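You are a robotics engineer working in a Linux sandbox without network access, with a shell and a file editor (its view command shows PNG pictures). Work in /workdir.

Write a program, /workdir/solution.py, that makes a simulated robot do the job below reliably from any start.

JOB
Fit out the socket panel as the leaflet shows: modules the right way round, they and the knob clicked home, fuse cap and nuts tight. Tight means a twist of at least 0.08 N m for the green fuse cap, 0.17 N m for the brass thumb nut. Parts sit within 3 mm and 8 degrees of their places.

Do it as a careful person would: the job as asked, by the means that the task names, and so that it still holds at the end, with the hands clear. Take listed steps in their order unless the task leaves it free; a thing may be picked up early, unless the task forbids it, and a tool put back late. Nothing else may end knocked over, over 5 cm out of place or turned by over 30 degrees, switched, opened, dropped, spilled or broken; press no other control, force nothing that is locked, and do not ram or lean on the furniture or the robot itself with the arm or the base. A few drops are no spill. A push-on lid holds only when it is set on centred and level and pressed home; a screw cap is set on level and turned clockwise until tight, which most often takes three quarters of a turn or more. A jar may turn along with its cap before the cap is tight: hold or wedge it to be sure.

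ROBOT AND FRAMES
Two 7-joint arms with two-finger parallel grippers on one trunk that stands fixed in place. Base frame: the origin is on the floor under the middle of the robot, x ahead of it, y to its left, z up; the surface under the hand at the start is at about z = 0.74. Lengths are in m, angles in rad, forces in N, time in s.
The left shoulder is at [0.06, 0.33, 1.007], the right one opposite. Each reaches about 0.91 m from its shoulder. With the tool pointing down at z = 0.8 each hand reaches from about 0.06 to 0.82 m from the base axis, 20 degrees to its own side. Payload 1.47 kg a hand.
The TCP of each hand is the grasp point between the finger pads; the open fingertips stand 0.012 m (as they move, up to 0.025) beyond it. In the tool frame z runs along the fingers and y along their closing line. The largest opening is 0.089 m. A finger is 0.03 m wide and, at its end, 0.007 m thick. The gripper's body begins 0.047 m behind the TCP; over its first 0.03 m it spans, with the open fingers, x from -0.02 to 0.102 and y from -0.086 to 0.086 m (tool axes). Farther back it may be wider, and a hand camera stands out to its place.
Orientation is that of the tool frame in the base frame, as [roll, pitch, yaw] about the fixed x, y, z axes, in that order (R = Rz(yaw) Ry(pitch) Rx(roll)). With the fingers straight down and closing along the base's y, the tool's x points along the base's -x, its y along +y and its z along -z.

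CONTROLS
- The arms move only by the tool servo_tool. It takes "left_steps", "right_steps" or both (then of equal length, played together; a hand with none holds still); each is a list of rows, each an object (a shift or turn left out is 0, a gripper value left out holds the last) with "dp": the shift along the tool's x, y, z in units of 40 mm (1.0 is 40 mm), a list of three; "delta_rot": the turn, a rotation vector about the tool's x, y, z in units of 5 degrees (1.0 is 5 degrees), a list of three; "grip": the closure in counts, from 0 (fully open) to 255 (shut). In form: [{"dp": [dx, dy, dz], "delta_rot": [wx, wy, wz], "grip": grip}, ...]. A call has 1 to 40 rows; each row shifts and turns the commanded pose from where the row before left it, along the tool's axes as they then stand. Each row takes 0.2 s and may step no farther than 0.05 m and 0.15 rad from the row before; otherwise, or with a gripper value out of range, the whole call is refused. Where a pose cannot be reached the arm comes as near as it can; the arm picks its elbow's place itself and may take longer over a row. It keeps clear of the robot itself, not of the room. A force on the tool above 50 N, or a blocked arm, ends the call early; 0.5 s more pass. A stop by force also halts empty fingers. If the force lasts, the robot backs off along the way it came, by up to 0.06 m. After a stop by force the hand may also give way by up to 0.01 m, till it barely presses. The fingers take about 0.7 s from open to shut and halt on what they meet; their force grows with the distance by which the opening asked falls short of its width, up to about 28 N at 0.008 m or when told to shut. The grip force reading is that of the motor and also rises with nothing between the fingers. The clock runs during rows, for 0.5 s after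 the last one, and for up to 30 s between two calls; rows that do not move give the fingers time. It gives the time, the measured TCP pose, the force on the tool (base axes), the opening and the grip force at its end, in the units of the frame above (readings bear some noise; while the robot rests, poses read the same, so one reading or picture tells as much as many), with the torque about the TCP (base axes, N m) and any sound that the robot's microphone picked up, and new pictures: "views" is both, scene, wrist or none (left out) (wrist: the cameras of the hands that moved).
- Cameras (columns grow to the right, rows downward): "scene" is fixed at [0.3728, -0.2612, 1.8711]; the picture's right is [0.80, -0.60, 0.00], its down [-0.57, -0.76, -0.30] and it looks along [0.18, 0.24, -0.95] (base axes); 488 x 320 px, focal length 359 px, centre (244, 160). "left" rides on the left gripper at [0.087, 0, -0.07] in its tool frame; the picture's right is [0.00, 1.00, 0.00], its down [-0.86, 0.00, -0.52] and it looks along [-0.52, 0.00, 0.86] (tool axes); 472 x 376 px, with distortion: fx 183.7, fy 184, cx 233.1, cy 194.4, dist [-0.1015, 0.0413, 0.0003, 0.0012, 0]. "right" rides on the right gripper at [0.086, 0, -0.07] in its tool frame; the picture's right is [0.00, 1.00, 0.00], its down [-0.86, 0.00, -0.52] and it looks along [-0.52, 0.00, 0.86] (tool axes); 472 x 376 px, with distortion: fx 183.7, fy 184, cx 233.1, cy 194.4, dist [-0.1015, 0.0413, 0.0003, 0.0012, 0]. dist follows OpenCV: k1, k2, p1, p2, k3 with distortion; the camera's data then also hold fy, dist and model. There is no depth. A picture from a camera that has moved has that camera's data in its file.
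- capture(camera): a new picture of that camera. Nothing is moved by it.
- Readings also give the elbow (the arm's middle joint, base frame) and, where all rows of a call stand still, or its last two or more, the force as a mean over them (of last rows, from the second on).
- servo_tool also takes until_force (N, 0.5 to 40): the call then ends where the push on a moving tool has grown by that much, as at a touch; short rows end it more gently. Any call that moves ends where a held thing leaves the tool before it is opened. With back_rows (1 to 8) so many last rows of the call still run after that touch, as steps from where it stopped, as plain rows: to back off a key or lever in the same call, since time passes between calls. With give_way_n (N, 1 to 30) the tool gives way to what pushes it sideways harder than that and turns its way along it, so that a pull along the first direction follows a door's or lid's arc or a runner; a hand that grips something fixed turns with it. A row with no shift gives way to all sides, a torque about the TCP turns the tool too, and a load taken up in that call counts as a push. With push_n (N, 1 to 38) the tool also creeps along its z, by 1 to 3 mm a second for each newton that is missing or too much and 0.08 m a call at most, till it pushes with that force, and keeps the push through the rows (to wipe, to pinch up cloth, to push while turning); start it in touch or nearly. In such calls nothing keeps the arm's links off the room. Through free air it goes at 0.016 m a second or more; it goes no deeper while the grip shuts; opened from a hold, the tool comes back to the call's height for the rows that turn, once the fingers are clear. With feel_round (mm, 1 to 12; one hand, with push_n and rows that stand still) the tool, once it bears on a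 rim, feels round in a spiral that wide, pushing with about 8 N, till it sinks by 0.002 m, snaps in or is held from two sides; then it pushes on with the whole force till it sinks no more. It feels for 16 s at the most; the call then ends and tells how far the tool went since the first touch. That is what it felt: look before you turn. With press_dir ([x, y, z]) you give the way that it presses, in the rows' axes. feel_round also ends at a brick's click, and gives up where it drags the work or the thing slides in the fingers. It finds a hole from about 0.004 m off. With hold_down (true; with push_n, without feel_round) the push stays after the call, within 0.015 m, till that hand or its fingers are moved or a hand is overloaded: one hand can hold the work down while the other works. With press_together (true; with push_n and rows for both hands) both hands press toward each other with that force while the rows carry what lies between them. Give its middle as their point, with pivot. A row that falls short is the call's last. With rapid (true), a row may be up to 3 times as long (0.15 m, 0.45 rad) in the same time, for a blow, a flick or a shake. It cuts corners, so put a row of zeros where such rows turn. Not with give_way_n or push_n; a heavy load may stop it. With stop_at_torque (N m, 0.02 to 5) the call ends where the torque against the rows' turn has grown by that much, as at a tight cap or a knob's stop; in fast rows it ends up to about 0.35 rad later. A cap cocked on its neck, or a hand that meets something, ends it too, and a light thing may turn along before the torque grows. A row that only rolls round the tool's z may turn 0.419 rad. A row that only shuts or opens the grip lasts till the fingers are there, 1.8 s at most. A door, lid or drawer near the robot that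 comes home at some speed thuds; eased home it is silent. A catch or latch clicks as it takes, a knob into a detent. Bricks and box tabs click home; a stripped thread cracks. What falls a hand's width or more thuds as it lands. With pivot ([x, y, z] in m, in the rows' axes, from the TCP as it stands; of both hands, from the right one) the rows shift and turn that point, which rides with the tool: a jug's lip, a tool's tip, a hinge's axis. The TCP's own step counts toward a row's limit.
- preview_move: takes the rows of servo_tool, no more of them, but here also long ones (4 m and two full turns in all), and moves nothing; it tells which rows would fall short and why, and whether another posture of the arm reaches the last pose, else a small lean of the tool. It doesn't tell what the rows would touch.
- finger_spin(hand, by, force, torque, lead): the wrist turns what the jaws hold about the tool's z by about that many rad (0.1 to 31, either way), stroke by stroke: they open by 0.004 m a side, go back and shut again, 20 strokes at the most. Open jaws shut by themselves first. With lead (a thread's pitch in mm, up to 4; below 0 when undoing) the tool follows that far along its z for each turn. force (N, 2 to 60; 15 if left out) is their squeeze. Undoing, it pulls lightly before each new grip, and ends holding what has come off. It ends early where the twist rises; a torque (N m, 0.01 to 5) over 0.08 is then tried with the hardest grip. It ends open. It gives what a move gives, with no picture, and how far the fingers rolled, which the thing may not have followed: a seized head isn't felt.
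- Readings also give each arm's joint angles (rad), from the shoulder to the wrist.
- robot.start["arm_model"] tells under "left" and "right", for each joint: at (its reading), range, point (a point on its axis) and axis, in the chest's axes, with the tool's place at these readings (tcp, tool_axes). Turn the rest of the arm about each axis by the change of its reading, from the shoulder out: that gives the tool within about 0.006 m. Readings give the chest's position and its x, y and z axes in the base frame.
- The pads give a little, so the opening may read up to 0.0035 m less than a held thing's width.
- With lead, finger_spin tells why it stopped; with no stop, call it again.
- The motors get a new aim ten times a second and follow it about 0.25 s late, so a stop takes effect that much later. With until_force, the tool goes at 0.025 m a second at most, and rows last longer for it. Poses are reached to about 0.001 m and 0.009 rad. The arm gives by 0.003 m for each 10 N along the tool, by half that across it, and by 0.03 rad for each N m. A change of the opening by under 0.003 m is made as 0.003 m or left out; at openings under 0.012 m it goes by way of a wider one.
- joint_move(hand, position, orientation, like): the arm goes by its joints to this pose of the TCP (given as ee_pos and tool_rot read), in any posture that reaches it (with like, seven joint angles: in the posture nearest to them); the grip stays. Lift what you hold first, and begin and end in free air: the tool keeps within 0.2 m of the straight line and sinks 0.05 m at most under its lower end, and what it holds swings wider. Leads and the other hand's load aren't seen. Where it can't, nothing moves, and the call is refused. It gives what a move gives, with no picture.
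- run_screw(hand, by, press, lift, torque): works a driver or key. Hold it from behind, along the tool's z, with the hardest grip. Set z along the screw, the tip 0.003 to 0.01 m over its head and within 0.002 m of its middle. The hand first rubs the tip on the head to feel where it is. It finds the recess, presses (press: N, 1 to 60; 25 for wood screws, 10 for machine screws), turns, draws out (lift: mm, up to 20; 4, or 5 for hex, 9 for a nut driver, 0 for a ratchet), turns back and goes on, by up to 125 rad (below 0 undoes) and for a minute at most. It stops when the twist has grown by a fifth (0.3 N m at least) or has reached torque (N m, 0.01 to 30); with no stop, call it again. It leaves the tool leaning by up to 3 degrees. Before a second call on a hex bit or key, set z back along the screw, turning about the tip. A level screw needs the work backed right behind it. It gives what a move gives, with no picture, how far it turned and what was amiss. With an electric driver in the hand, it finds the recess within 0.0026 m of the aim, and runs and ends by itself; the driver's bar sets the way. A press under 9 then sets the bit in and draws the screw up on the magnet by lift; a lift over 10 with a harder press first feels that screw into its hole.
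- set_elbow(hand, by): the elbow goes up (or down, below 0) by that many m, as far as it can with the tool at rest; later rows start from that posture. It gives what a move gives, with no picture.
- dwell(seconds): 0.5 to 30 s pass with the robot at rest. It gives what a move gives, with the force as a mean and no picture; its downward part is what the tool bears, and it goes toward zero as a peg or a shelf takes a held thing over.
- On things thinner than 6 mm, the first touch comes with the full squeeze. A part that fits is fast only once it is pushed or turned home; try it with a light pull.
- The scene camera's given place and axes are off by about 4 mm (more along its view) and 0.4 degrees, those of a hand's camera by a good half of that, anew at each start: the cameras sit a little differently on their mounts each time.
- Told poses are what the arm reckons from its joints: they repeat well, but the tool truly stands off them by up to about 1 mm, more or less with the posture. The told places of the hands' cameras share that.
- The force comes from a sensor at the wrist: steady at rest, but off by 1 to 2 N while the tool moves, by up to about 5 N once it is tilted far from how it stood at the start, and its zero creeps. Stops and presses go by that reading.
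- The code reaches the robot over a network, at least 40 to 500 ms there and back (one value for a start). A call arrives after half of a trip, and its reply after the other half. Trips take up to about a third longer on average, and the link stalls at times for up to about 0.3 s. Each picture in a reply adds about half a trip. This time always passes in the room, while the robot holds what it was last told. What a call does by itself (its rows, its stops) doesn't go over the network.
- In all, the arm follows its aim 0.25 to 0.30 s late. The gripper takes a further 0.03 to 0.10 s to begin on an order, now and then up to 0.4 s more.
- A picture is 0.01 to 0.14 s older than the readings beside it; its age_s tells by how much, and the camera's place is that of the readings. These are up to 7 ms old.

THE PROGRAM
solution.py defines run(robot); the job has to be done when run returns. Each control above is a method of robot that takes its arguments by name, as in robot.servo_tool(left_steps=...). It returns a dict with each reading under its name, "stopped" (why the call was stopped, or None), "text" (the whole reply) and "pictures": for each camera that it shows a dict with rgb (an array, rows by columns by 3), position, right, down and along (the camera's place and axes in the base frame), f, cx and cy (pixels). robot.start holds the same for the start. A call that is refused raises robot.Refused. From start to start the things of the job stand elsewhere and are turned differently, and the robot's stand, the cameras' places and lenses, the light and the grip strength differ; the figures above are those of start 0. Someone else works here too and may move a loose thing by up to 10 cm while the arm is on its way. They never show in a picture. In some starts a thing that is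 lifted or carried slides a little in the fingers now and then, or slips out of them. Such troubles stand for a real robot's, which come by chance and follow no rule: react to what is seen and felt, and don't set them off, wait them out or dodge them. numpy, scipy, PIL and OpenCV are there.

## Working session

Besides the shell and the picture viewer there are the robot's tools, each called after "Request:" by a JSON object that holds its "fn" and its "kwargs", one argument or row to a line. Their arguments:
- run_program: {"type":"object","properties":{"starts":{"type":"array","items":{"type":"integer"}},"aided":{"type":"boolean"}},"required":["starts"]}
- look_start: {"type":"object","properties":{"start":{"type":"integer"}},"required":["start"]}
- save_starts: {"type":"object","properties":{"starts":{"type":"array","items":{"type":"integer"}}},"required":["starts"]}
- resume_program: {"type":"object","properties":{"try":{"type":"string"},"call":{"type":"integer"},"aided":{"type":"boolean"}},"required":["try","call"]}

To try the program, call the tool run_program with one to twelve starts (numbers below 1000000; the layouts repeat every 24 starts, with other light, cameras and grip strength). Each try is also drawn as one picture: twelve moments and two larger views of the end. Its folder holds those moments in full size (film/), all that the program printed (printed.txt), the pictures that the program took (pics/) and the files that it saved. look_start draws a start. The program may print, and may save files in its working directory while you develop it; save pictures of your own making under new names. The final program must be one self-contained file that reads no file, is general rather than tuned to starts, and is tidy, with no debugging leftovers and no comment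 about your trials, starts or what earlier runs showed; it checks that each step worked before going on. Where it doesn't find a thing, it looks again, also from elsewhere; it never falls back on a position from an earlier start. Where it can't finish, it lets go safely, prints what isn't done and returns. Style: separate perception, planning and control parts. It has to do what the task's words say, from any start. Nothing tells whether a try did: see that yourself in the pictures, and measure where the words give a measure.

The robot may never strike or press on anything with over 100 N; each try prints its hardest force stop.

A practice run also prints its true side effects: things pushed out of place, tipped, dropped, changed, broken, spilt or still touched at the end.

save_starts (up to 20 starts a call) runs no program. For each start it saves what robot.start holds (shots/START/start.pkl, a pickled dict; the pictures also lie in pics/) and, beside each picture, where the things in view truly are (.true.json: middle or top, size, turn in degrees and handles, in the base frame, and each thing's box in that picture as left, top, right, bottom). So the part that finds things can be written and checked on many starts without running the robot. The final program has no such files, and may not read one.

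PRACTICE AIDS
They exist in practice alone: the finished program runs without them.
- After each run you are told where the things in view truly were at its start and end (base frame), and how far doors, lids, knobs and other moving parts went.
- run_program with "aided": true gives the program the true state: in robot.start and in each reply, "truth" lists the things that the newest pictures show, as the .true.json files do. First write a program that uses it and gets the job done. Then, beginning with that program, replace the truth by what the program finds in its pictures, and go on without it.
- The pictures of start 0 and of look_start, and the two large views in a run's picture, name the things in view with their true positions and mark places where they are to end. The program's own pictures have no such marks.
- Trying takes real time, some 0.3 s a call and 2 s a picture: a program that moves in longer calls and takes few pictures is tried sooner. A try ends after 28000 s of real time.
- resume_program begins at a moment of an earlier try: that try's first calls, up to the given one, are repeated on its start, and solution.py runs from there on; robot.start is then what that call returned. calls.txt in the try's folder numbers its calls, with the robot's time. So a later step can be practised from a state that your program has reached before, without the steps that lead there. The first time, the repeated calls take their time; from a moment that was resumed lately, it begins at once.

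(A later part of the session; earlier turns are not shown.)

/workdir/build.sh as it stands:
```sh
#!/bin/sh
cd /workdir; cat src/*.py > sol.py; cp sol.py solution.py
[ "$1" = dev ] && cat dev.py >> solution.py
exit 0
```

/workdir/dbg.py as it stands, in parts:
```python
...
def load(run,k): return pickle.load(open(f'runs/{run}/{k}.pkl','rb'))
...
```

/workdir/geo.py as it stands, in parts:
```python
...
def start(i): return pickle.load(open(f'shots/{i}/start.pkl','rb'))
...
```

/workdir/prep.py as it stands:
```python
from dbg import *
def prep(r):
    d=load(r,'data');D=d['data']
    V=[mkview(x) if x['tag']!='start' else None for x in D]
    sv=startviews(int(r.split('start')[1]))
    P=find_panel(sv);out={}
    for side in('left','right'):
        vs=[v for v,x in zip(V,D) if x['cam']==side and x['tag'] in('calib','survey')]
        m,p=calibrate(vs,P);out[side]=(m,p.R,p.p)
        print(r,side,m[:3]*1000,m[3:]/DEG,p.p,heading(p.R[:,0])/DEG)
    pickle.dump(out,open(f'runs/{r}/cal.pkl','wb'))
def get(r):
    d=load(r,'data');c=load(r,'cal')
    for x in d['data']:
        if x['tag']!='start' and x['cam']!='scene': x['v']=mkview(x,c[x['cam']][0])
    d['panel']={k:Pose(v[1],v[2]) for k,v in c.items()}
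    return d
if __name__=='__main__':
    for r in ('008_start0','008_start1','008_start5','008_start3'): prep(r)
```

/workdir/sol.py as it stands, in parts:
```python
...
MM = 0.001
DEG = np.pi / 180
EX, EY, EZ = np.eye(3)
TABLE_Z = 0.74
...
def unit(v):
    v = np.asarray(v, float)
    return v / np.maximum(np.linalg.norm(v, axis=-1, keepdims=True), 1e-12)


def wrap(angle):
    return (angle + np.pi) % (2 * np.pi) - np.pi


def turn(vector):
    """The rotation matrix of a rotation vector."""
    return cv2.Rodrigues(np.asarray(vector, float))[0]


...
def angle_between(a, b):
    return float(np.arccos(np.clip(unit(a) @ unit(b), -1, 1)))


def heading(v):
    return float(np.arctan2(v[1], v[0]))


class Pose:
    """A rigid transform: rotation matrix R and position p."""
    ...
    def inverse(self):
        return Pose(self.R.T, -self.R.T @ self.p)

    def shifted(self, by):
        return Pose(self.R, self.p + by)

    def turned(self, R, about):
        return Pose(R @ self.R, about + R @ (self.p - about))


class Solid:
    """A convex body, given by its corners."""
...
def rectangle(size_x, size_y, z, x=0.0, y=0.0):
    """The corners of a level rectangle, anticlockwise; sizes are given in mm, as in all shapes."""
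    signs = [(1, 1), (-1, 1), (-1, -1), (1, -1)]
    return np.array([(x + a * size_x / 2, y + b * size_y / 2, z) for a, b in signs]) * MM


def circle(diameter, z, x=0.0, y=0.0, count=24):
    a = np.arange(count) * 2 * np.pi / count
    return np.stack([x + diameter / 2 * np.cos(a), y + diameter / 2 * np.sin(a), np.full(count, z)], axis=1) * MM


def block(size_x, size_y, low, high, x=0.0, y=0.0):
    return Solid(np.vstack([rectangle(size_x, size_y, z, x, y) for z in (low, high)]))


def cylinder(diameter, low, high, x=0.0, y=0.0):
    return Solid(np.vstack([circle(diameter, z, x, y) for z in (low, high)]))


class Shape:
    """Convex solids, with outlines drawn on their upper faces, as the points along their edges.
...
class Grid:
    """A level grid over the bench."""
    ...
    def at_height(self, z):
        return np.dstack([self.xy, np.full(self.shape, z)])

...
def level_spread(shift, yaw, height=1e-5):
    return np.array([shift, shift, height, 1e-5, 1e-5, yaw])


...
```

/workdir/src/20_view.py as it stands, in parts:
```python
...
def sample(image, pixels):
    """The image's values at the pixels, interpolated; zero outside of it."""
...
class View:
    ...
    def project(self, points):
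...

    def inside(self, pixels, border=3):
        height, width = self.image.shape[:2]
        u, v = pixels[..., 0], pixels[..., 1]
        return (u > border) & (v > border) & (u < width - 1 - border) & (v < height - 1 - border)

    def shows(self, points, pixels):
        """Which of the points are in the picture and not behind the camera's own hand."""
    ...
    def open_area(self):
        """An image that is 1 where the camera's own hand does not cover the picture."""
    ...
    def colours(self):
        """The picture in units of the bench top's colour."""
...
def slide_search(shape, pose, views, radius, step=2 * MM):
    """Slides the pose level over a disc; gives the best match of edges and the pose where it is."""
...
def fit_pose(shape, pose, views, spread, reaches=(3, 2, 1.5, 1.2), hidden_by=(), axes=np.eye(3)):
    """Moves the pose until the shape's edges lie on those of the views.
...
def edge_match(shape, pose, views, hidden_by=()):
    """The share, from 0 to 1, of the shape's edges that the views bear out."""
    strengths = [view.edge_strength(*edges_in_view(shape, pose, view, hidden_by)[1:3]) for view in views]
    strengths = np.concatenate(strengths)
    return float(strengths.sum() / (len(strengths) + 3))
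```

View /workdir/v/a.png

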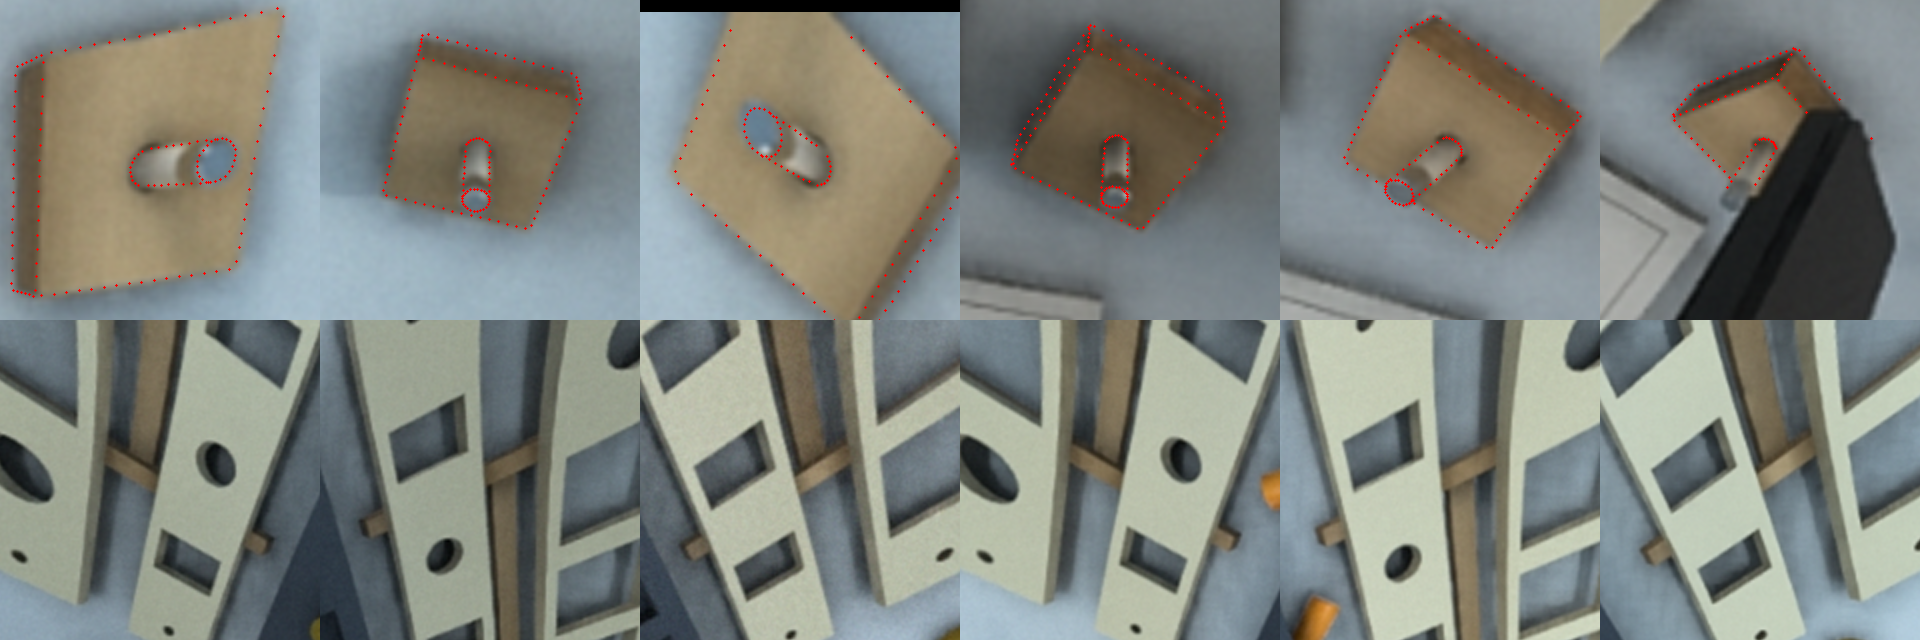

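```bash
cd /workdir && cat > src/15_things.py <<'E'
@dataclass(eq=False)
class Kind:
    """A kind of part.

    colour is in units of the bench top's. marks are the discs (x, y, diameter, shade) on its face, at
    height face. While it is being fitted, the fingers must stay grip_height over its foot.
    """
    name: str
    solids: list
    colour: tuple
    grip_height: float
    marks: list = ()
    face: float = 0.0
    windows: list = ()
    round: bool = False

    def __post_init__(self):
        outlines = [(circle(size, self.face, x, y, 12), shade) for x, y, size, shade in self.marks if size > 5]
        outlines += [(loop, 0) for loop in self.windows]
        self.shape = Shape(self.solids, outlines, spacing=(4 if self.windows else 2) * MM)
        self.body = Shape(self.solids[:1])
        self.size = self.body.high - self.body.low


def switch(name, colour):
    rocker = np.vstack([rectangle(24, 15, 31), rectangle(24, 15, 33.4) + np.outer([-1, 1, 1, -1], 1.5 * MM * EZ)])
    return Kind(name, [block(32, 22, 0, 31), Solid(rocker)], colour, 19, [(7, 0, 6.5, -1)], 32.6)


PANEL_HEIGHT, BAY_DEPTH, PLATE_THICKNESS = 30, 16, 8
WIDE_ROW, NARROW_ROW = 33.5, -33.5
COLUMNS = [142.5 - 57 * k for k in range(6)]
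STUDS = [(x, y) for y in (-190, 190) for x in (NARROW_ROW, WIDE_ROW)]
BAYS = ([rectangle(42.8, 42.8, PANEL_HEIGHT, WIDE_ROW, y) for y in COLUMNS[1:]]
        + [rectangle(32.8, 22.8, PANEL_HEIGHT, NARROW_ROW, y) for y in COLUMNS[:1] + COLUMNS[2:]]
        + [circle(18.6, PANEL_HEIGHT, NARROW_ROW, COLUMNS[1])])
PANEL = Shape([block(138, 420, 0, PANEL_HEIGHT), cylinder(18.4, PANEL_HEIGHT, 48, WIDE_ROW, COLUMNS[0])],
              [(loop, -1) for loop in BAYS], spacing=3 * MM)
PANEL_FITTINGS = Shape([cylinder(6, PANEL_HEIGHT, 50, x, y) for x, y in STUDS]
                       + [block(24, 464, 0, 8), block(12, 36, 0, 22, 30, -226)])
RACK = Shape([block(160, 9, 0, 12, 42, y) for y in (-113, 113)] + [block(12, 220, 0, 6, 42)])

WHITE, CREAM = (1.25, 1.23, 1.22), (1.16, 1.08, 0.9)
MODULE_BODY = block(42, 42, 0, 32)
DIAL = [(r * np.cos(a), r * np.sin(a), 2.2, 1) for a in np.arange(-135, 136, 27) * DEG for r in (14.7, 17.3)]
PORTS = [(x, y, 5, -0.5) for x in (3.5, -7.5) for y in (-5, 0, 5)]
STUD_HOLES = [circle(7, PLATE_THICKNESS, 0, y, 8) for y in (-190, 190)]

SOCKET = Kind("socket", [MODULE_BODY], WHITE, 19, [(10, 0, 8, -1), (-8, 9, 5.6, -1), (-8, -9, 5.6, -1)], 32)
CHARGER = Kind("charger", [MODULE_BODY], (0.38, 0.43, 0.55), 19, PORTS + [(14, 0, 5, 1)], 32)
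TIMER = Kind("timer", [MODULE_BODY, cylinder(6, 32, 42)], (0.23, 0.4, 0.68), 19, DIAL, 32)
WHITE_SWITCH = switch("white switch", WHITE)
RED_SWITCH = switch("red switch", (0.82, 0.24, 0.24))
PILOT = Kind("pilot light", [Solid(np.vstack([circle(18, 0), circle(18, 29.5), circle(12, 33)]))],
             (1.0, 0.6, 0.24), 18.5, round=True)
KNOB = Kind("timer knob", [cylinder(24, 0, 16)], (0.26, 0.28, 0.32), 3, round=True)
FUSE = Kind("fuse", [cylinder(6, 0, 32)], (1.05, 1.03, 1.0), 20.5, round=True)
FUSE_STAND = Kind("fuse stand", [block(40, 40, 0, 14), cylinder(6, 14, 36)], (0.78, 0.62, 0.42), 3)
FUSE_IN_STAND = Pose(p=4 * MM * EZ)
CAP = Kind("fuse cap", [cylinder(24.8, 0, 27.5)], (0.22, 0.54, 0.34), 12, round=True)
NUT = Kind("thumb nut", [cylinder(24.8, 0, 13)], (0.68, 0.55, 0.19), 3, round=True)
NARROW_PLATE = Kind("narrow plate", [block(46, 410, 0, PLATE_THICKNESS)], CREAM, 1, windows=(
    [rectangle(34, 24, PLATE_THICKNESS, 0, y) for y in COLUMNS[:1] + COLUMNS[2:]]
    + [circle(20, PLATE_THICKNESS, 0, COLUMNS[1])] + STUD_HOLES))
WIDE_PLATE = Kind("wide plate", [block(56, 410, 0, PLATE_THICKNESS)], CREAM, 1, windows=(
    [rectangle(44, 44, PLATE_THICKNESS, 0, y) for y in COLUMNS[1:]]
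    + [circle(28, PLATE_THICKNESS, 0, COLUMNS[0])] + STUD_HOLES))
PLATES = (NARROW_PLATE, WIDE_PLATE)


@dataclass(eq=False)
class Part:
    """A part where it was last seen; sure tells that its way round is known."""
    kind: Kind
    pose: Pose
    match: float = 1.0
    sure: bool = False
    views: list = field(default_factory=list)

    @property
    def centre(self):
        return self.pose(self.kind.body.centre)

    @property
    def corners(self):
        return self.pose(self.kind.shape.corners)

    @property
    def upright(self):
        return self.pose.R[2, 2] > 0.9


E
cat > src/27_parts.py <<'E'


def colour_traits(colours):
    logs = np.log(np.asarray(colours) + 0.03)
    return np.stack([logs[..., 0] - logs[..., 1], logs[..., 2] - logs[..., 1], logs.mean(axis=-1)], axis=-1)


def likeness(kind, colours):
    """How much the colours, from 0 to 1, are those of the kind."""
    own = colour_traits(kind.colour)
    off = colour_traits(colours) - own
    tint = np.linalg.norm(off[..., :2], axis=-1) / (0.06 + 0.25 * np.linalg.norm(own[:2]))
    shade = np.minimum(off[..., 2], 0) / 0.13 if kind.colour == WHITE else off[..., 2] / 0.35
    return np.exp(-0.5 * (tint ** 2 + shade ** 2))


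def best_views(point, views, count=3):
    """The views that show the point largest."""
    showing = [view for view in views if view.inside(view.project(point), 12)
               and view.shows(point[None], view.project(point[None]))[0]]
    return sorted(showing, key=lambda view: view.pixel_size(point))[:count]


def sightings(kind, views, grid, floor):
    """The places on the grid, best first, where a patch of the kind's colour and size lies over the floor."""
    points = grid.at_height(floor + 0.7 * kind.size[2])
    total, weights = np.zeros(grid.shape), np.full(grid.shape, 0.02)
    for view in views:
        pixels = view.project(points)
        weight = (sample(view.open_area(), pixels) > 0.99) * (MM / view.pixel_size(points)) ** 2
        total += weight * likeness(kind, sample(view.colours(), pixels))
        weights += weight
    patches = ndimage.white_tophat(total / weights, size=round(0.07 / grid.cell))
    patches = ndimage.gaussian_filter(patches, kind.size[:2].mean() / 4 / grid.cell)
    peaks = (patches == ndimage.maximum_filter(patches, size=round(0.022 / grid.cell))) & (patches > 0.1)
    return points[peaks][np.argsort(-patches[peaks])]


def resting(kind, R, centre, floor):
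    """The pose of a part that is turned by R and rests on the floor, with its middle over centre."""
    p = centre - R @ kind.body.centre
    return Pose(R, (p[0], p[1], floor - (kind.body.corners @ R[2]).min()))


def rests(kind):
    """The turns that give the kind's plain body all its different looks on a level top."""
    steps = np.arange(0, 180, 10) * DEG
    square = abs(kind.size[0] - kind.size[1]) < MM
    standing = [turn(yaw * EZ) for yaw in (steps[:1] if kind.round else steps[:9] if square else steps)]
    if kind is FUSE_STAND:
        return standing
    return standing + [turn(yaw * EZ) @ turn(np.pi / 2 * EX) for yaw in steps]


def ways_round(kind):
    """The turns about its middle that leave the kind's plain body much the same."""
    if kind in (NUT, FUSE, FUSE_STAND, CAP, KNOB):
        return [np.eye(3)]
    if kind.round:
        return [np.eye(3), turn(np.pi * EX)]
    return [Q for Q in Rotation.create_group("O").as_matrix().round()
            if np.abs(np.abs(Q) @ kind.size - kind.size).max() < 3 * MM]


def colour_match(kind, pose, views):
    """How much, from 0 to 1, the part's upper side has the kind's colour."""
    points = pose(kind.body.centre + (kind.body.points - kind.body.centre) * 0.75)
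    points = points[points[:, 2] >= np.percentile(points[:, 2], 70) - 0.1 * MM]
    values = []
    for view in views:
        pixels = view.project(points)
        values.append(likeness(kind, sample(view.colours(), pixels[view.shows(points, pixels)])))
    values = np.concatenate(values)
    return float(values.sum() / (len(values) + 1))


def face_evidence(kind, pose, views):
    """Above 0 where the views show the marks on the part's face, below 0 where they show it without them."""
    xy = np.mgrid[-20:21, -20:21].reshape(2, -1).T
    xy = xy[(np.abs(xy) <= kind.size[:2] / MM / 2 - 2.5).all(axis=1)]
    pattern = sum(shade * np.clip(0.5 + (size / 2 - np.linalg.norm(xy - (x, y), axis=1)) / 2.5, 0, 1)
                  for x, y, size, shade in kind.marks)
    points = pose(np.c_[xy, np.full(len(xy), kind.face)] * MM)
    middle, evidence = points.mean(axis=0), 0.0
    for view in views:
        facing = unit(view.eye - middle) @ pose.R[:, 2]
        pixels = view.project(points)
        shown = view.shows(points, pixels)
        if facing > 0.3 and shown.mean() > 0.8:
            wanted, seen = pattern[shown], sample(view.colours(), pixels[shown])[:, 1]
            agreement = np.cov(wanted, seen)[0, 1] / wanted.std() / np.hypot(seen.std(), 0.025)
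            evidence += (agreement - 0.35) * min(1.0, facing * (1.3 * MM / view.pixel_size(middle)) ** 2)
    return evidence


def settle(kind, pose, views, shape=None):
    shape = shape or kind.shape
    return fit_pose(shape, pose, views, level_spread(2 * MM, 5 * DEG), (2.5, 1.5, 1.2))


def orient(part):
    """Decides from the part's views which way round it is."""
    kind, floor = part.kind, part.pose(part.kind.body.corners)[:, 2].min()
    views = best_views(part.centre, part.views, 8)
    options = []
    for Q in ways_round(kind):
        pose = settle(kind, resting(kind, part.pose.R @ Q, part.centre, floor), views[:3])
        if kind.marks:
            evidence = face_evidence(kind, pose, views) + 0.02 * pose.R[2, 2]
        else:
            evidence = 4 * edge_match(kind.shape, pose, views[:2])
        options.append((evidence, pose))
    options.sort(key=lambda option: -option[0])
    part.pose = options[0][1]
    lead = options[0][0] - options[1][0] if len(options) > 1 else np.inf
    part.sure = lead > 0.15 and options[0][0] > 0.15
    return [round(o[0], 2) for o in options[:3]]


def part_match(kind, pose, views):
    return edge_match(kind.body, pose, views) * np.sqrt(colour_match(kind, pose, views))


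def examine(kind, place, views, floor):
    """The part of this kind that best explains what the views show at the place."""
    near = best_views(place, views)
    if not near:
        return None
    tries = [slide_search(kind.body, resting(kind, R, place, floor), near, 9 * MM, 1.5 * MM) for R in rests(kind)]
    tries.sort(key=lambda t: -t[0])
    poses = [settle(kind, pose, near, kind.body) for _, pose in tries[:4]]
    matches = [part_match(kind, pose, near) for pose in poses]
    return Part(kind, poses[int(np.argmax(matches))], max(matches), views=list(views))
E
python - <<'E'
s=open('/workdir/src/20_view.py').read()
s=s.replace('''    def inside(self, pixels, border=3):''','''    def pixel_size(self, points):
        return np.linalg.norm(points - self.eye, axis=-1) / self.focal[0]

    def inside(self, pixels, border=3):''')
open('/workdir/src/20_view.py','w').write(s)
E
./build.sh; cat > tdet.py <<'E'
from prep import *
import time,sys
KN={'socket':SOCKET,'charger':CHARGER,'timer module':TIMER,'white switch':WHITE_SWITCH,'red':RED_SWITCH,'pilot':PILOT,'knob':KNOB,'cartridge':FUSE_STAND,'cap':CAP,'nut':NUT}
for r in sys.argv[1:]:
    d=get(r);vs=[x['v'] for x in d['data'] if x['tag'] in('calib','survey')];P=d['panel']['left']
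    g=Grid(2.5*MM,P.p[:2]+(-.3,-.58),P.p[:2]+(.45,.56));print(r)
    for k,kind in KN.items():
        t0=time.time();S=sightings(kind,vs,g,TABLE_Z);out=[]
        S=[s for s in S if (np.abs(P.inverse()(s))[:2]>(.069,.21)).any()]
        for s in S[:8]:
            p=examine(kind,s,vs,TABLE_Z)
            if p is None: continue
            T=[t for t in d['truth'] if np.linalg.norm(np.array(t['centre'][:2])-p.centre[:2])<.015]
            e=''
            if T and k in T[0]['name']:
                o=orient(p);t=T[0];dirv=p.pose.R[:,2] if t['tilt']>45 else -p.pose.R[:,1]
                e='*%.1f %s'%(np.linalg.norm(np.array(t['centre'][:2])-p.centre[:2])*1000,'' if kind.round and p.upright or kind is FUSE_STAND else '%d %s %s'%(wrap(heading(dirv)-t['yaw']*DEG)/DEG,'S' if p.sure else 'u',' '.join('%.2f'%a for a in o[:2])))
            else: e=T[0]['name'][:8] if T else '(%d,%d)'%tuple(P.inverse()(p.centre)[:2]*100)
            out.append('%.2f%s%s'%(p.match,'' if p.upright else 'L',e))
        print(' ',kind.name,len(S),'%.1fs'%(time.time()-t0),' | '.join(out))
E
python tdet.py 008_start0 008_start1 008_start5
```

```text
008_start0
  socket 58 1.4s 0.23(28,14) | 0.20(31,-22) | 0.22L(30,3) | 0.26Lwhite sw | 0.19L(29,-19) | 0.20L(38,-7) | 0.23white sw | 0.30L(42,-22)
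  charger 16 1.2s 0.35*1.2 0 S 0.53 -0.02 | 0.19(3,47) | 0.18(11,48) | 0.08(-18,-57) | 0.08(10,-58) | 0.08L(8,-57) | 0.07(3,-58) | 0.07L(-11,-57)
  timer 5 0.8s 0.50*1.1 0 S 0.49 -0.02 | 0.20L(3,50) | 0.09(19,55) | 0.17L(11,50) | 0.10L(12,55)
  white switch 86 1.5s 0.56L*2.6 -179 S 0.17 -0.00 | 0.51L*1.8 0 u 0.01 0.00 | 0.26(31,-23) | 0.25(29,15) | 0.20(29,0) | 0.16L(45,3) | 0.22(37,-23) | 0.28(43,-22)
  red switch 1 0.6s 0.59*1.5 1 S 0.29 0.00
  pilot light 7 1.0s 0.45L*0.8 0 S 2.68 2.23 | 0.46L*1.1 -2 S 2.62 2.27 | 0.22L(22,-35) | 0.25Lbrass th | 0.09L(41,0) | 0.20L(29,-39) | 0.16L(31,-30)
  timer knob 16 1.0s 0.59*1.4  | 0.26(-4,56) | 0.19L(6,-41) | 0.14L(0,23) | 0.11(32,-4) | 0.08(35,-2) | 0.10L(4,48) | 0.08L(3,54)
  fuse stand 28 0.9s 0.58(15,30) | 0.15(15,-8) | 0.10(17,12) | 0.10(16,2) | 0.13(16,9) | 0.15(35,-15) | 0.12(41,-18) | 0.12(35,-3)
  fuse cap 1 0.4s 0.62*1.1 
  thumb nut 6 0.8s 0.56*1.2  | 0.40(22,-36) | 0.40(30,-39) | 0.39(32,-30) | 0.17Lamber pi | 0.02L(42,0)
008_start1
  socket 47 1.4s 0.14L(44,-11) | 0.25(31,10) | 0.21L(32,0) | 0.19L(40,8) | 0.21L(32,-26) | 0.16L(31,-21) | 0.19Lwhite sw | 0.15L(32,-12)
  charger 14 1.3s 0.22(3,47) | 0.44*1.0 0 S 0.41 -0.00 | 0.21(11,48) | 0.11L(8,-58) | 0.12L(3,-57) | 0.10(-16,-58) | 0.12L(-21,-57) | 0.09L(-8,-57)
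  timer 6 1.2s 0.55*0.5 0 S 0.46 -0.02 | 0.20L(12,51) | 0.17L(2,50) | 0.07(20,56) | 0.10L(12,56) | 0.11grey cha
  white switch 62 1.4s 0.57L*2.5 0 u 0.00 0.00 | 0.26(32,10) | 0.26(44,-10) | 0.24(31,-4) | 0.18L(39,8) | 0.24L(32,-23) | 0.25L(31,-26) | 0.29L(31,-21)
  red switch 1 0.6s 0.51L*1.4 179 u 0.00 0.00
  pilot light 6 0.8s 0.42L*2.5 177 S 2.19 1.97 | 0.25L(15,-33) | 0.21L(22,-34) | 0.20L(12,-26) | 0.24L(18,-25) | 0.08L(44,-4)
  timer knob 22 0.9s 0.62*0.9  | 0.26L(0,-46) | 0.25(-4,56) | 0.21L(5,-31) | 0.08(40,-10) | 0.13(35,-8) | 0.10L(36,-5) | 0.09L(4,48)
  fuse stand 23 0.9s 0.61*1.4  | 0.15(18,-9) | 0.13(18,10) | 0.12(18,7) | 0.11(18,0) | 0.11(18,-4) | 0.16(37,-20) | 0.14(38,-23)
  fuse cap 1 0.4s 0.67*1.0 
  thumb nut 5 0.7s 0.42(22,-34) | 0.60(18,-24) | 0.61(15,-33) | 0.56(11,-26) | 0.24Lamber pi
008_start5
  socket 45 1.7s 0.31L(45,-23) | 0.19(31,-23) | 0.23(30,12) | 0.51*0.2 0 S 1.35 -0.02 | 0.16L(43,12) | 0.20L(31,-10) | 0.13L(31,-13) | 0.51*0.1 0 S 1.37 -0.02
  charger 18 1.3s 0.34*0.8 0 S 0.51 0.03 | 0.20(3,47) | 0.15L(11,48) | 0.15(10,-26) | 0.09L(-19,-58) | 0.09(18,55) | 0.10(14,-58) | 0.08(2,-58)
  timer 5 1.0s 0.46*0.4 0 S 0.21 -0.02 | 0.19L(3,50) | 0.16L(11,50) | 0.08(19,55) | 0.14L(12,56)
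  white switch 72 1.5s 0.28L(31,-23) | 0.30(44,-23) | 0.53L*2.1 0 u 0.10 0.00 | 0.49L*1.6 0 u 0.12 0.00 | 0.35white so | 0.26L(31,-14) | 0.30Lwhite so | 0.23L(31,10)
  red switch 1 0.5s 0.57*2.2 0 S 0.41 -0.00
  pilot light 6 0.8s 0.54L*1.9 178 u 2.42 2.28 | 0.28Lbrass th | 0.30L(17,-33) | 0.10(42,0) | 0.26L(23,-33) | 0.27L(23,-27)
  timer knob 24 0.8s 0.58*1.2  | 0.21L(-4,55) | 0.17L(12,-43) | 0.19L(13,14) | 0.13(21,14) | 0.18L(14,2) | 0.14L(5,-23) | 0.16L(15,-13)
  fuse stand 29 0.8s 0.57(20,26) | 0.15(37,-16) | 0.18(19,-9) | 0.14(37,-12) | 0.11(18,-1) | 0.12(18,10) | 0.11(18,7) | 0.14(19,-5)
  fuse cap 1 0.4s 0.50*2.3 
  thumb nut 6 0.8s 0.50(23,-27) | 0.46(24,-33) | 0.57(17,-33) | 0.53*0.4  | 0.26amber pi | 0.03L(44,-2)
```

```bash
cd /workdir && cat > tpil.py <<'E'
from prep import *
def outline_contrast(kind,pose,view):
    hull=cv2.convexHull(view.project(pose(kind.shape.corners)).astype(np.float32))[:,0]
    loop=np.vstack([hull,hull[:1]]);s=np.r_[0,np.cumsum(np.linalg.norm(np.diff(loop,axis=0),axis=1))]
    t=np.linspace(0,s[-1],120,endpoint=False);P=np.c_[np.interp(t,s,loop[:,0]),np.interp(t,s,loop[:,1])]
    a=unit(np.roll(P,-1,0)-np.roll(P,1,0));n=np.c_[a[:,1],-a[:,0]];n*=np.sign(((P-P.mean(0))*n).sum())
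    f=lambda p:(lambda c:(c[:,0]-c[:,2])/(c[:,0]+c[:,2]))(sample(view.colours(),p))
    return (f(P-n*.8)-f(P+n*.8)).mean()
def ssd(kind,pose,view):
    px=view.project(pose(kind.shape.corners));lo=np.floor(px.min(0)).astype(int)-4;hi=np.ceil(px.max(0)).astype(int)+5
    if lo.min()<0 or hi[0]>472 or hi[1]>376: return np.nan
    c=view.colours()[lo[1]:hi[1],lo[0]:hi[0]];sat=c[...,0]-c[...,2];sat=sat/(cv2.dilate(sat,np.ones((5,5)))+.05)*(cv2.dilate(sat,np.ones((5,5)))>.15)
    m=np.zeros((c.shape[0]*6,c.shape[1]*6),np.uint8);cv2.fillConvexPoly(m,cv2.convexHull(np.rint(((px-lo+.5)*6-.5)*16).astype(np.int32)),255,shift=4)
    m=cv2.GaussianBlur(cv2.resize(m,c.shape[1::-1],interpolation=cv2.INTER_AREA)/255.,(0,0),.7)
    return 1-np.corrcoef(m.ravel(),sat.ravel())[0,1]
import copy
SM=copy.copy(PILOT.shape);SM.rounded=np.ones_like(SM.rounded)
from scipy.optimize import minimize
for r in ('008_start0','008_start1','008_start5','008_start3'):
    d=get(r);t=[t for t in d['truth'] if 'pilot' in t['name']][0];c=np.array(t['centre'])
    for v in best_views(c,[x['v'] for x in d['data'] if 'v' in x and x['cam']=='left'],9):
        out=[]
        for f in (0,np.pi):
            p=resting(PILOT,turn((t['yaw']*DEG+f)*EZ)@turn(np.pi/2*EY),c,.74)
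            q=settle(PILOT,p,[v]);q2=settle(PILOT,p,[v],SM)
            o=minimize(lambda x:ssd(PILOT,q2.turned(turn(x[2]*.06*EZ),c).shifted([x[0]*MM,x[1]*MM,0]),v),np.zeros(3),method='Nelder-Mead',options=dict(initial_simplex=np.r_[np.zeros((1,3)),np.eye(3)*.5],maxfev=60))
            out.append([edge_match(PILOT.shape,q,[v]),edge_match(SM,q2,[v]),outline_contrast(PILOT,q2,v),ssd(PILOT,q2,v),o.fun])
        out=np.array(out);print(r[-1],'%.2f %d'%(v.pixel_size(c)*1000,angle_between(v.eye-c,EZ)/DEG),np.round(np.log(out[0]/out[1])*[1,1,1,-1,-1],2),out[0].round(3))
E
python tpil.py
```

```text
0 1.00 26 [0.06 0.05 0.04 0.22 0.2 ] [0.654 0.761 0.233 0.018 0.017]
0 1.00 27 [0.09 0.07 0.08 0.38 0.49] [0.633 0.707 0.195 0.022 0.016]
0 1.63 44 [ 0.19  0.02 -0.04  0.04  0.03] [0.672 0.661 0.183 0.04  0.034]
0 1.63 44 [ 0.32  0.07 -0.02 -0.03  0.01] [0.661 0.642 0.195 0.043 0.04 ]
0 1.83 35 [0.08 0.06 0.05 0.24 0.24] [0.667 0.763 0.242 0.019 0.019]
0 1.94 62 [ 0.17  0.04 -0.03 -0.1   0.01] [0.617 0.622 0.191 0.045 0.039]
0 2.40 65 [ 0.07  0.03 -0.   -0.05  0.15] [0.672 0.747 0.212 0.056 0.03 ]
1 0.99 27 [0.1  0.11 0.14 0.33 0.31] [0.556 0.61  0.222 0.052 0.049]
1 0.99 27 [ 0.04  0.1  -0.01  0.04 -0.17] [0.589 0.7   0.209 0.023 0.02 ]
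1 1.19 15 [0.03 0.   0.05 0.47 0.01] [0.562 0.649 0.255 0.03  0.026]
1 1.31 29 [0.15 0.03 0.09 0.32 0.32] [0.559 0.558 0.223 0.054 0.035]
1 1.50 40 [-0.24 -0.09  0.01  0.01 -0.09] [0.31  0.371 0.14  0.366 0.24 ]
1 1.67 58 [ 0.07 -0.07 -0.02 -0.16 -0.01] [0.517 0.542 0.222 0.062 0.048]
1 1.90 39 [ 0.22  0.11  0.11  0.06 -0.08] [0.564 0.617 0.245 0.064 0.051]
1 1.93 40 [0.18 0.04 0.02 0.11 0.05] [0.596 0.619 0.227 0.053 0.042]
1 2.38 52 [-0.08 -0.04  0.01 -0.15 -0.14] [0.315 0.344 0.091 0.681 0.655]
5 1.41 51 [-0.05 -0.    0.03  0.14  0.01] [0.561 0.69  0.271 0.036 0.029]
5 1.41 51 [ 0.01  0.03  0.    0.11 -0.03] [0.606 0.701 0.258 0.03  0.029]
5 2.06 44 [-0.06  0.03  0.03  0.23 -0.06] [0.591 0.723 0.298 0.026 0.022]
5 2.14 65 [-0.    0.02  0.02  0.08  0.01] [0.606 0.714 0.276 0.031 0.029]
5 2.54 69 [-0.   -0.01   nan   nan   nan] [0.589 0.679 0.257   nan   nan]
5 2.72 64 [-0.03 -0.03  0.12 -0.05 -0.02] [0.563 0.64  0.312 0.043 0.039]
5 3.07 61 [-0.09  0.02  0.04  0.17  0.  ] [0.581 0.719 0.292 0.043 0.029]
3 0.88 2 [0.14 0.09 0.09 0.35 0.22] [0.647 0.697 0.299 0.021 0.021]
3 0.98 27 [ 0.31  0.24  0.27  0.78 -0.06] [0.514 0.596 0.211 0.072 0.05 ]
3 0.99 27 [ 0.13  0.09 -0.03  0.14 -0.03] [0.604 0.702 0.169 0.027 0.024]
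3 0.99 27 [-0.02  0.05  0.08  0.02  0.12] [0.377 0.461 0.173 0.198 0.099]
3 1.08 35 [0.37 0.04 0.02 0.03 0.07] [0.644 0.69  0.247 0.033 0.03 ]
3 1.09 36 [ 0.23  0.02 -0.08  0.11 -0.02] [0.594 0.663 0.158 0.032 0.024]
3 1.16 40 [-0.08 -0.04  0.04  0.01 -0.02] [0.348 0.384 0.138 0.555 0.381]
3 1.24 22 [ 0.23  0.07  0.06  0.12 -0.01] [0.49  0.586 0.206 0.107 0.08 ]
3 1.48 39 [-0.04 -0.06  0.03  0.01  0.  ] [0.346 0.378 0.14  0.493 0.378]/workdir/tpil.py:7: RuntimeWarning: invalid value encountered in divide
  f=lambda p:(lambda c:(c[:,0]-c[:,2])/(c[:,0]+c[:,2]))(sample(view.colours(),p))
```

```bash
cd /workdir && cat > tpil.py <<'E'
from prep import *
def outline_misfit(kind, pose, view, mode):
    drawn = view.project(pose(kind.shape.corners))
    pixels = np.dstack(np.meshgrid(*(np.arange(a - 3, b + 3, 0.25) for a, b in zip(drawn.min(axis=0), drawn.max(axis=0)))))
    c=sample(view.colours(), pixels)
    if mode==0: m=likeness(kind,c)>.2
    elif mode==1: m=(c[...,0]-c[...,2])/(c[...,0]+c[...,2]+.01)>.25
    else:
        s=c[...,0]-c[...,2];m=s>.4*np.percentile(s,80)
    seen = pixels[ndimage.binary_opening(m,iterations=2)]
    if len(seen)<10: return np.nan
    a = np.arange(32) * np.pi / 16
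    ways = np.stack([np.cos(a), np.sin(a)])
    gaps = np.fft.rfft((seen @ ways).max(axis=0) - (drawn @ ways).max(axis=0))
    return np.linalg.norm(gaps[3:8:2])/16
for r in ('008_start0','008_start1','008_start5','008_start3'):
    d=get(r);t=[t for t in d['truth'] if 'pilot' in t['name']][0];c=np.array(t['centre'])
    for v in best_views(c,[x['v'] for x in d['data'] if 'v' in x and x['cam']=='left'],7):
        out=[]
        for f in (0,np.pi):
            p=resting(PILOT,turn((t['yaw']*DEG+f)*EZ)@turn(np.pi/2*EY),c,.74)
            q=settle(PILOT,p,[v])
            out.append([outline_misfit(PILOT,q,v,m) for m in range(3)])
        out=np.array(out);print(r[-1],'%.2f %d'%(v.pixel_size(c)*1000,angle_between(v.eye-c,EZ)/DEG),(out[1]-out[0]).round(2),out[0].round(2))
E
python tpil.py
```

```text
0 1.00 26 [0.57 0.66 0.7 ] [0.23 0.2  0.18]
0 1.00 27 [0.72 0.66 0.64] [0.38 0.34 0.25]
0 1.63 44 [ 0.13 -0.   -0.02] [0.54 0.11 0.13]
0 1.63 44 [0.27 0.13 0.25] [0.36 0.11 0.12]
0 1.83 35 [0.45 0.6  0.66] [0.33 0.23 0.18]
0 1.94 62 [ 0.04  0.   -0.07] [0.44 0.17 0.16]
0 2.40 65 [0.27 0.32 0.35] [0.11 0.09 0.12]
1 0.99 27 [0.78 0.75 0.8 ] [1.23 0.24 0.4 ]
1 0.99 27 [0.51 0.12 0.46] [0.27 0.49 0.28]
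1 1.19 15 [0.65 0.43 0.51] [0.45 0.29 0.3 ]
1 1.31 29 [0.75 0.77 0.77] [0.7  0.23 0.3 ]
1 1.50 40 [0.37 0.38 0.37] [0.94 1.09 1.11]
1 1.67 58 [0.08 0.01 0.01] [0.81 0.23 0.19]
1 1.90 39 [0.7  0.71 0.68] [0.68 0.15 0.27]
5 1.41 51 [0.49 0.41 0.51] [0.11 0.13 0.15]
5 1.41 51 [0.34 0.38 0.19] [0.19 0.13 0.18]
5 2.06 44 [0.23 0.26 0.1 ] [0.13 0.08 0.14]
5 2.14 65 [0.12 0.08 0.06] [0.24 0.16 0.17]
5 2.54 69 [0.07 0.04 0.03] [0.35 0.17 0.27]
5 2.72 64 [-0.01  0.   -0.01] [0.16 0.17 0.15]
5 3.07 61 [0.17 0.15 0.16] [0.08 0.05 0.05]
3 0.88 2 [1.11 0.11 1.05] [0.85 0.71 0.36]
3 0.98 27 [0.68 0.58 0.6 ] [1.11 0.45 0.97]
3 0.99 27 [ 0.76 -0.01  0.7 ] [0.19 0.58 0.25]
3 0.99 27 [0.82 0.84 0.89] [1.22 1.01 1.01]
3 1.08 35 [0.3  0.06 0.35] [0.84 0.23 0.18]
3 1.09 36 [0.41 0.26 0.62] [0.37 0.5  0.28]
3 1.16 40 [0.81 0.82 0.79] [1.2  1.41 1.61]
```

```bash
cd /workdir && python - <<'E'
from dbg import *
for i in range(0,28,2):
    s=pickle.load(open(f'shots/{i}/start.pkl','rb'));o=[]
    for k,sg in(('left',1),('right',-1)):
        p=np.array(s[k+'_ee_pos']);o+=[p.round(2),round(np.degrees(wrap(s[k+'_tool_rot'][2]-heading(p-[.06,.33*sg,0])))),round(np.degrees(s[k+'_joint angles'][6])),np.round(s[k+'_elbow'],2)]
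    print(i,*o)
print(s.keys());print(s['arm_model']['right'])
E
sed -n 1,12p runs/008_start3/printed.txt; cat runs/008_start0/prev.txt | cut -c1-900
```

```text
0 [0.41 0.22 1.09] -163 -157 [0.01 0.38 1.3 ] [ 0.41 -0.21  1.07] 161 -139 [ 0.07 -0.46  1.27]
2 [0.44 0.14 1.05] -153 -145 [0.08 0.37 1.3 ] [ 0.43 -0.16  1.02] 156 -140 [ 0.09 -0.42  1.29]
4 [0.45 0.1  1.03] -150 -150 [0.08 0.32 1.3 ] [ 0.41 -0.22  1.08] 162 -140 [ 0.07 -0.47  1.27]
6 [0.42 0.2  1.05] -160 -155 [0.03 0.37 1.3 ] [ 0.44 -0.13  1.  ] 153 -149 [ 0.08 -0.34  1.3 ]
8 [0.42 0.2  1.07] -160 -136 [0.09 0.47 1.27] [ 0.45 -0.1   1.05] 150 -150 [ 0.08 -0.32  1.3 ]
10 [0.38 0.26 1.1 ] -168 -159 [-0.02  0.4   1.29] [ 0.44 -0.16  1.06] 155 -140 [ 0.09 -0.42  1.29]
12 [0.55 0.34 1.02] 179 -149 [0.16 0.51 1.22] [ 0.3 -0.5  1.1] -144 135 [-0.01 -0.21  1.27]
14 [0.46 0.27 1.02] -172 -146 [0.09 0.48 1.26] [ 0.29 -0.51  1.  ] -143 140 [-0.03 -0.24  1.27]
16 [0.48 0.23 1.  ] -166 -145 [0.12 0.44 1.28] [ 0.44 -0.25  1.01] 168 -136 [ 0.1  -0.51  1.24]
18 [0.47 0.3  1.02] -175 -153 [0.07 0.46 1.28] [ 0.44 -0.13  1.04] 153 -149 [ 0.08 -0.35  1.3 ]
20 [0.4  0.24 1.06] -165 -135 [0.07 0.51 1.25] [ 0.45 -0.1   1.05] 150 -150 [ 0.08 -0.32  1.3 ]
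22 [0.38 0.26 1.08] -168 -144 [0.03 0.48 1.26] [ 0.38 -0.07  1.09] 142 -142 [ 0.05 -0.34  1.3 ]
24 [0.37 0.14 1.08] -148 -138 [0.04 0.41 1.29] [ 0.44 -0.15  1.05] 155 -140 [ 0.1  -0.41  1.29]
26 [0.5  0.2  0.99] -163 -140 [0.15 0.44 1.27] [ 0.37 -0.13  1.08] 148 -139 [ 0.04 -0.41  1.29]
dict_keys(['stopped', 'text', 'clock', 'left_ee_pos', 'left_tool_rot', 'left_ft_force', 'left_ft_torque', 'left_gripper_width', 'left_grip_force', 'left_joint angles', 'left_elbow', 'right_ee_pos', 'right_tool_rot', 'right_ft_force', 'right_ft_torque', 'right_gripper_width', 'right_grip_force', 'right_joint angles', 'right_elbow', 'chest position', 'chest axes', 'pictures', 'arm_model'])
{'at': [1.05784, -0.42185, -0.39026, 2.09928, -0.15795, 1.43902, -2.42147], 'range': [[-3.05433, 3.05433], [-2.02458, 2.05949], [-3.05433, 3.05433], [-0.05236, 3.15905], [-3.05433, 3.05433], [-1.65806, 3.10669], [-3.05433, 3.05433]], 'point': [[0.06, -0.33, 0.0], [0.06, -0.33, 0.0], [0.0011, -0.4345, 0.2673], [0.0403, -0.4057, 0.2872], [0.3112, -0.1844, 0.3175], [0.3112, -0.1844, 0.3175], [0.3682, -0.1344, 0.2204]], 'axis': [[0.0, 0.0, 1.0], [-0.8713, 0.4908, 0.0], [-0.201, -0.3568, 0.9123], [-0.6355, 0.7563, 0.1558], [0.7452, 0.6535, -0.1329], [-0.6594, 0.7518, -0.0001], [-0.0011, -0.0011, -1.0]], 'slides': [False, False, False, False, False, False, False], 'tcp': [0.368, -0.1345, 0.0706], 'tool_axes': [[-1.0, 0.0002, 0.0011], [0.0002, 1.0, -0.0011], [-0.0011, -0.0011, -1.0]]}
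jm right [ 0.3  -0.55  1.05] 20 1.4 (array([109.8, 114.8,  17.6]), array([-3.45, -0.17, 20.88])) [ 0.19  -0.443 -0.36   2.155 -0.209  1.388 -2.515]
jm left [0.3  0.55 1.05] 20 3.4 (array([ 0. ,  1.1, -0.6]), array([-0.02, -0.03, -0.02])) [-0.01  -0.639 -0.543  2.278 -0.316  1.438 -2.47 ]
jm left [0.56 0.2  0.93] 30 5.2 (array([-0.4, -0.8, -0.7]), array([ 0.  ,  0.12, -0.08])) [ 0.312  0.175 -0.056  1.937  0.01   1.031 -2.623]
jm left [0.3  0.55 1.05] 20 75.3 (array([0.6, 0.6, 0. ]), array([-0.17,  0.05,  0.21])) [-2.000e-03 -6.390e-01 -5.480e-01  2.274e+00 -3.180e-01  1.442e+00
 -2.461e+00]
jm right [0.56 0.   0.93] 30 76.2 (array([-139.9, -431.5,  138.3]), array([ -2.85,  -2.52, -44.1 ])) [ 0.201 -0.435 -0.354  2.149 -0.209  1.379 -2.524]
jm right [ 0.3  -0.55  1.05] 20 122.6 (array([ -1.2, 116.1,  11.7]), array([  -7.48,  -16.8 , -114.2 ])) [-0.159 -0.867 -0.014  2.498 -0.271  1.433 -0.185]
real 84.45308184623718 32
{'stopped': None, 'text': 'left hand would fall short: row 1, 2, 3 (row 1: the arm is stretched; short by 0.059 m and 0.0 rad; another posture of the arm reaches the last pose)', 'left hand would fall short': 'row 1, 2, 3 (row 1: the arm is stretched; short by 0.059 m and 0.0 rad; another posture of the arm reaches the last pose)', 'truth': [{'name': 'white cartridge fuse', 'centre': [0.719, 0.272, 0.76], 'size': [0.006, 0.006, 0.032], 'yaw': 122.0, 'tilt': 0, 'foot_top_z': [0.744, 0.776]}, {'name': 'narrow cover plate', 'centre': [0.682, -0.01, 0.756], 'size': [0.41, 0.046, 0.008], 'yaw': -90.0, 'tilt': 0, 'foot_top_z': [0.752, 0.76]}, {'name': 'wide cover plate', 'centre': [0.762, -0.01, 0.756], 'size': [0.41, 0.056, 0.008], 'yaw': -90.0, 'tilt': 0, 'foot_top_z': [0.752, 0.76]}, {'name': 'white socket module', 'centre': [0.443, -0.286, 0.756], 'size': [0.042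, 0.042, 0.032], 'yaw': -91.
```

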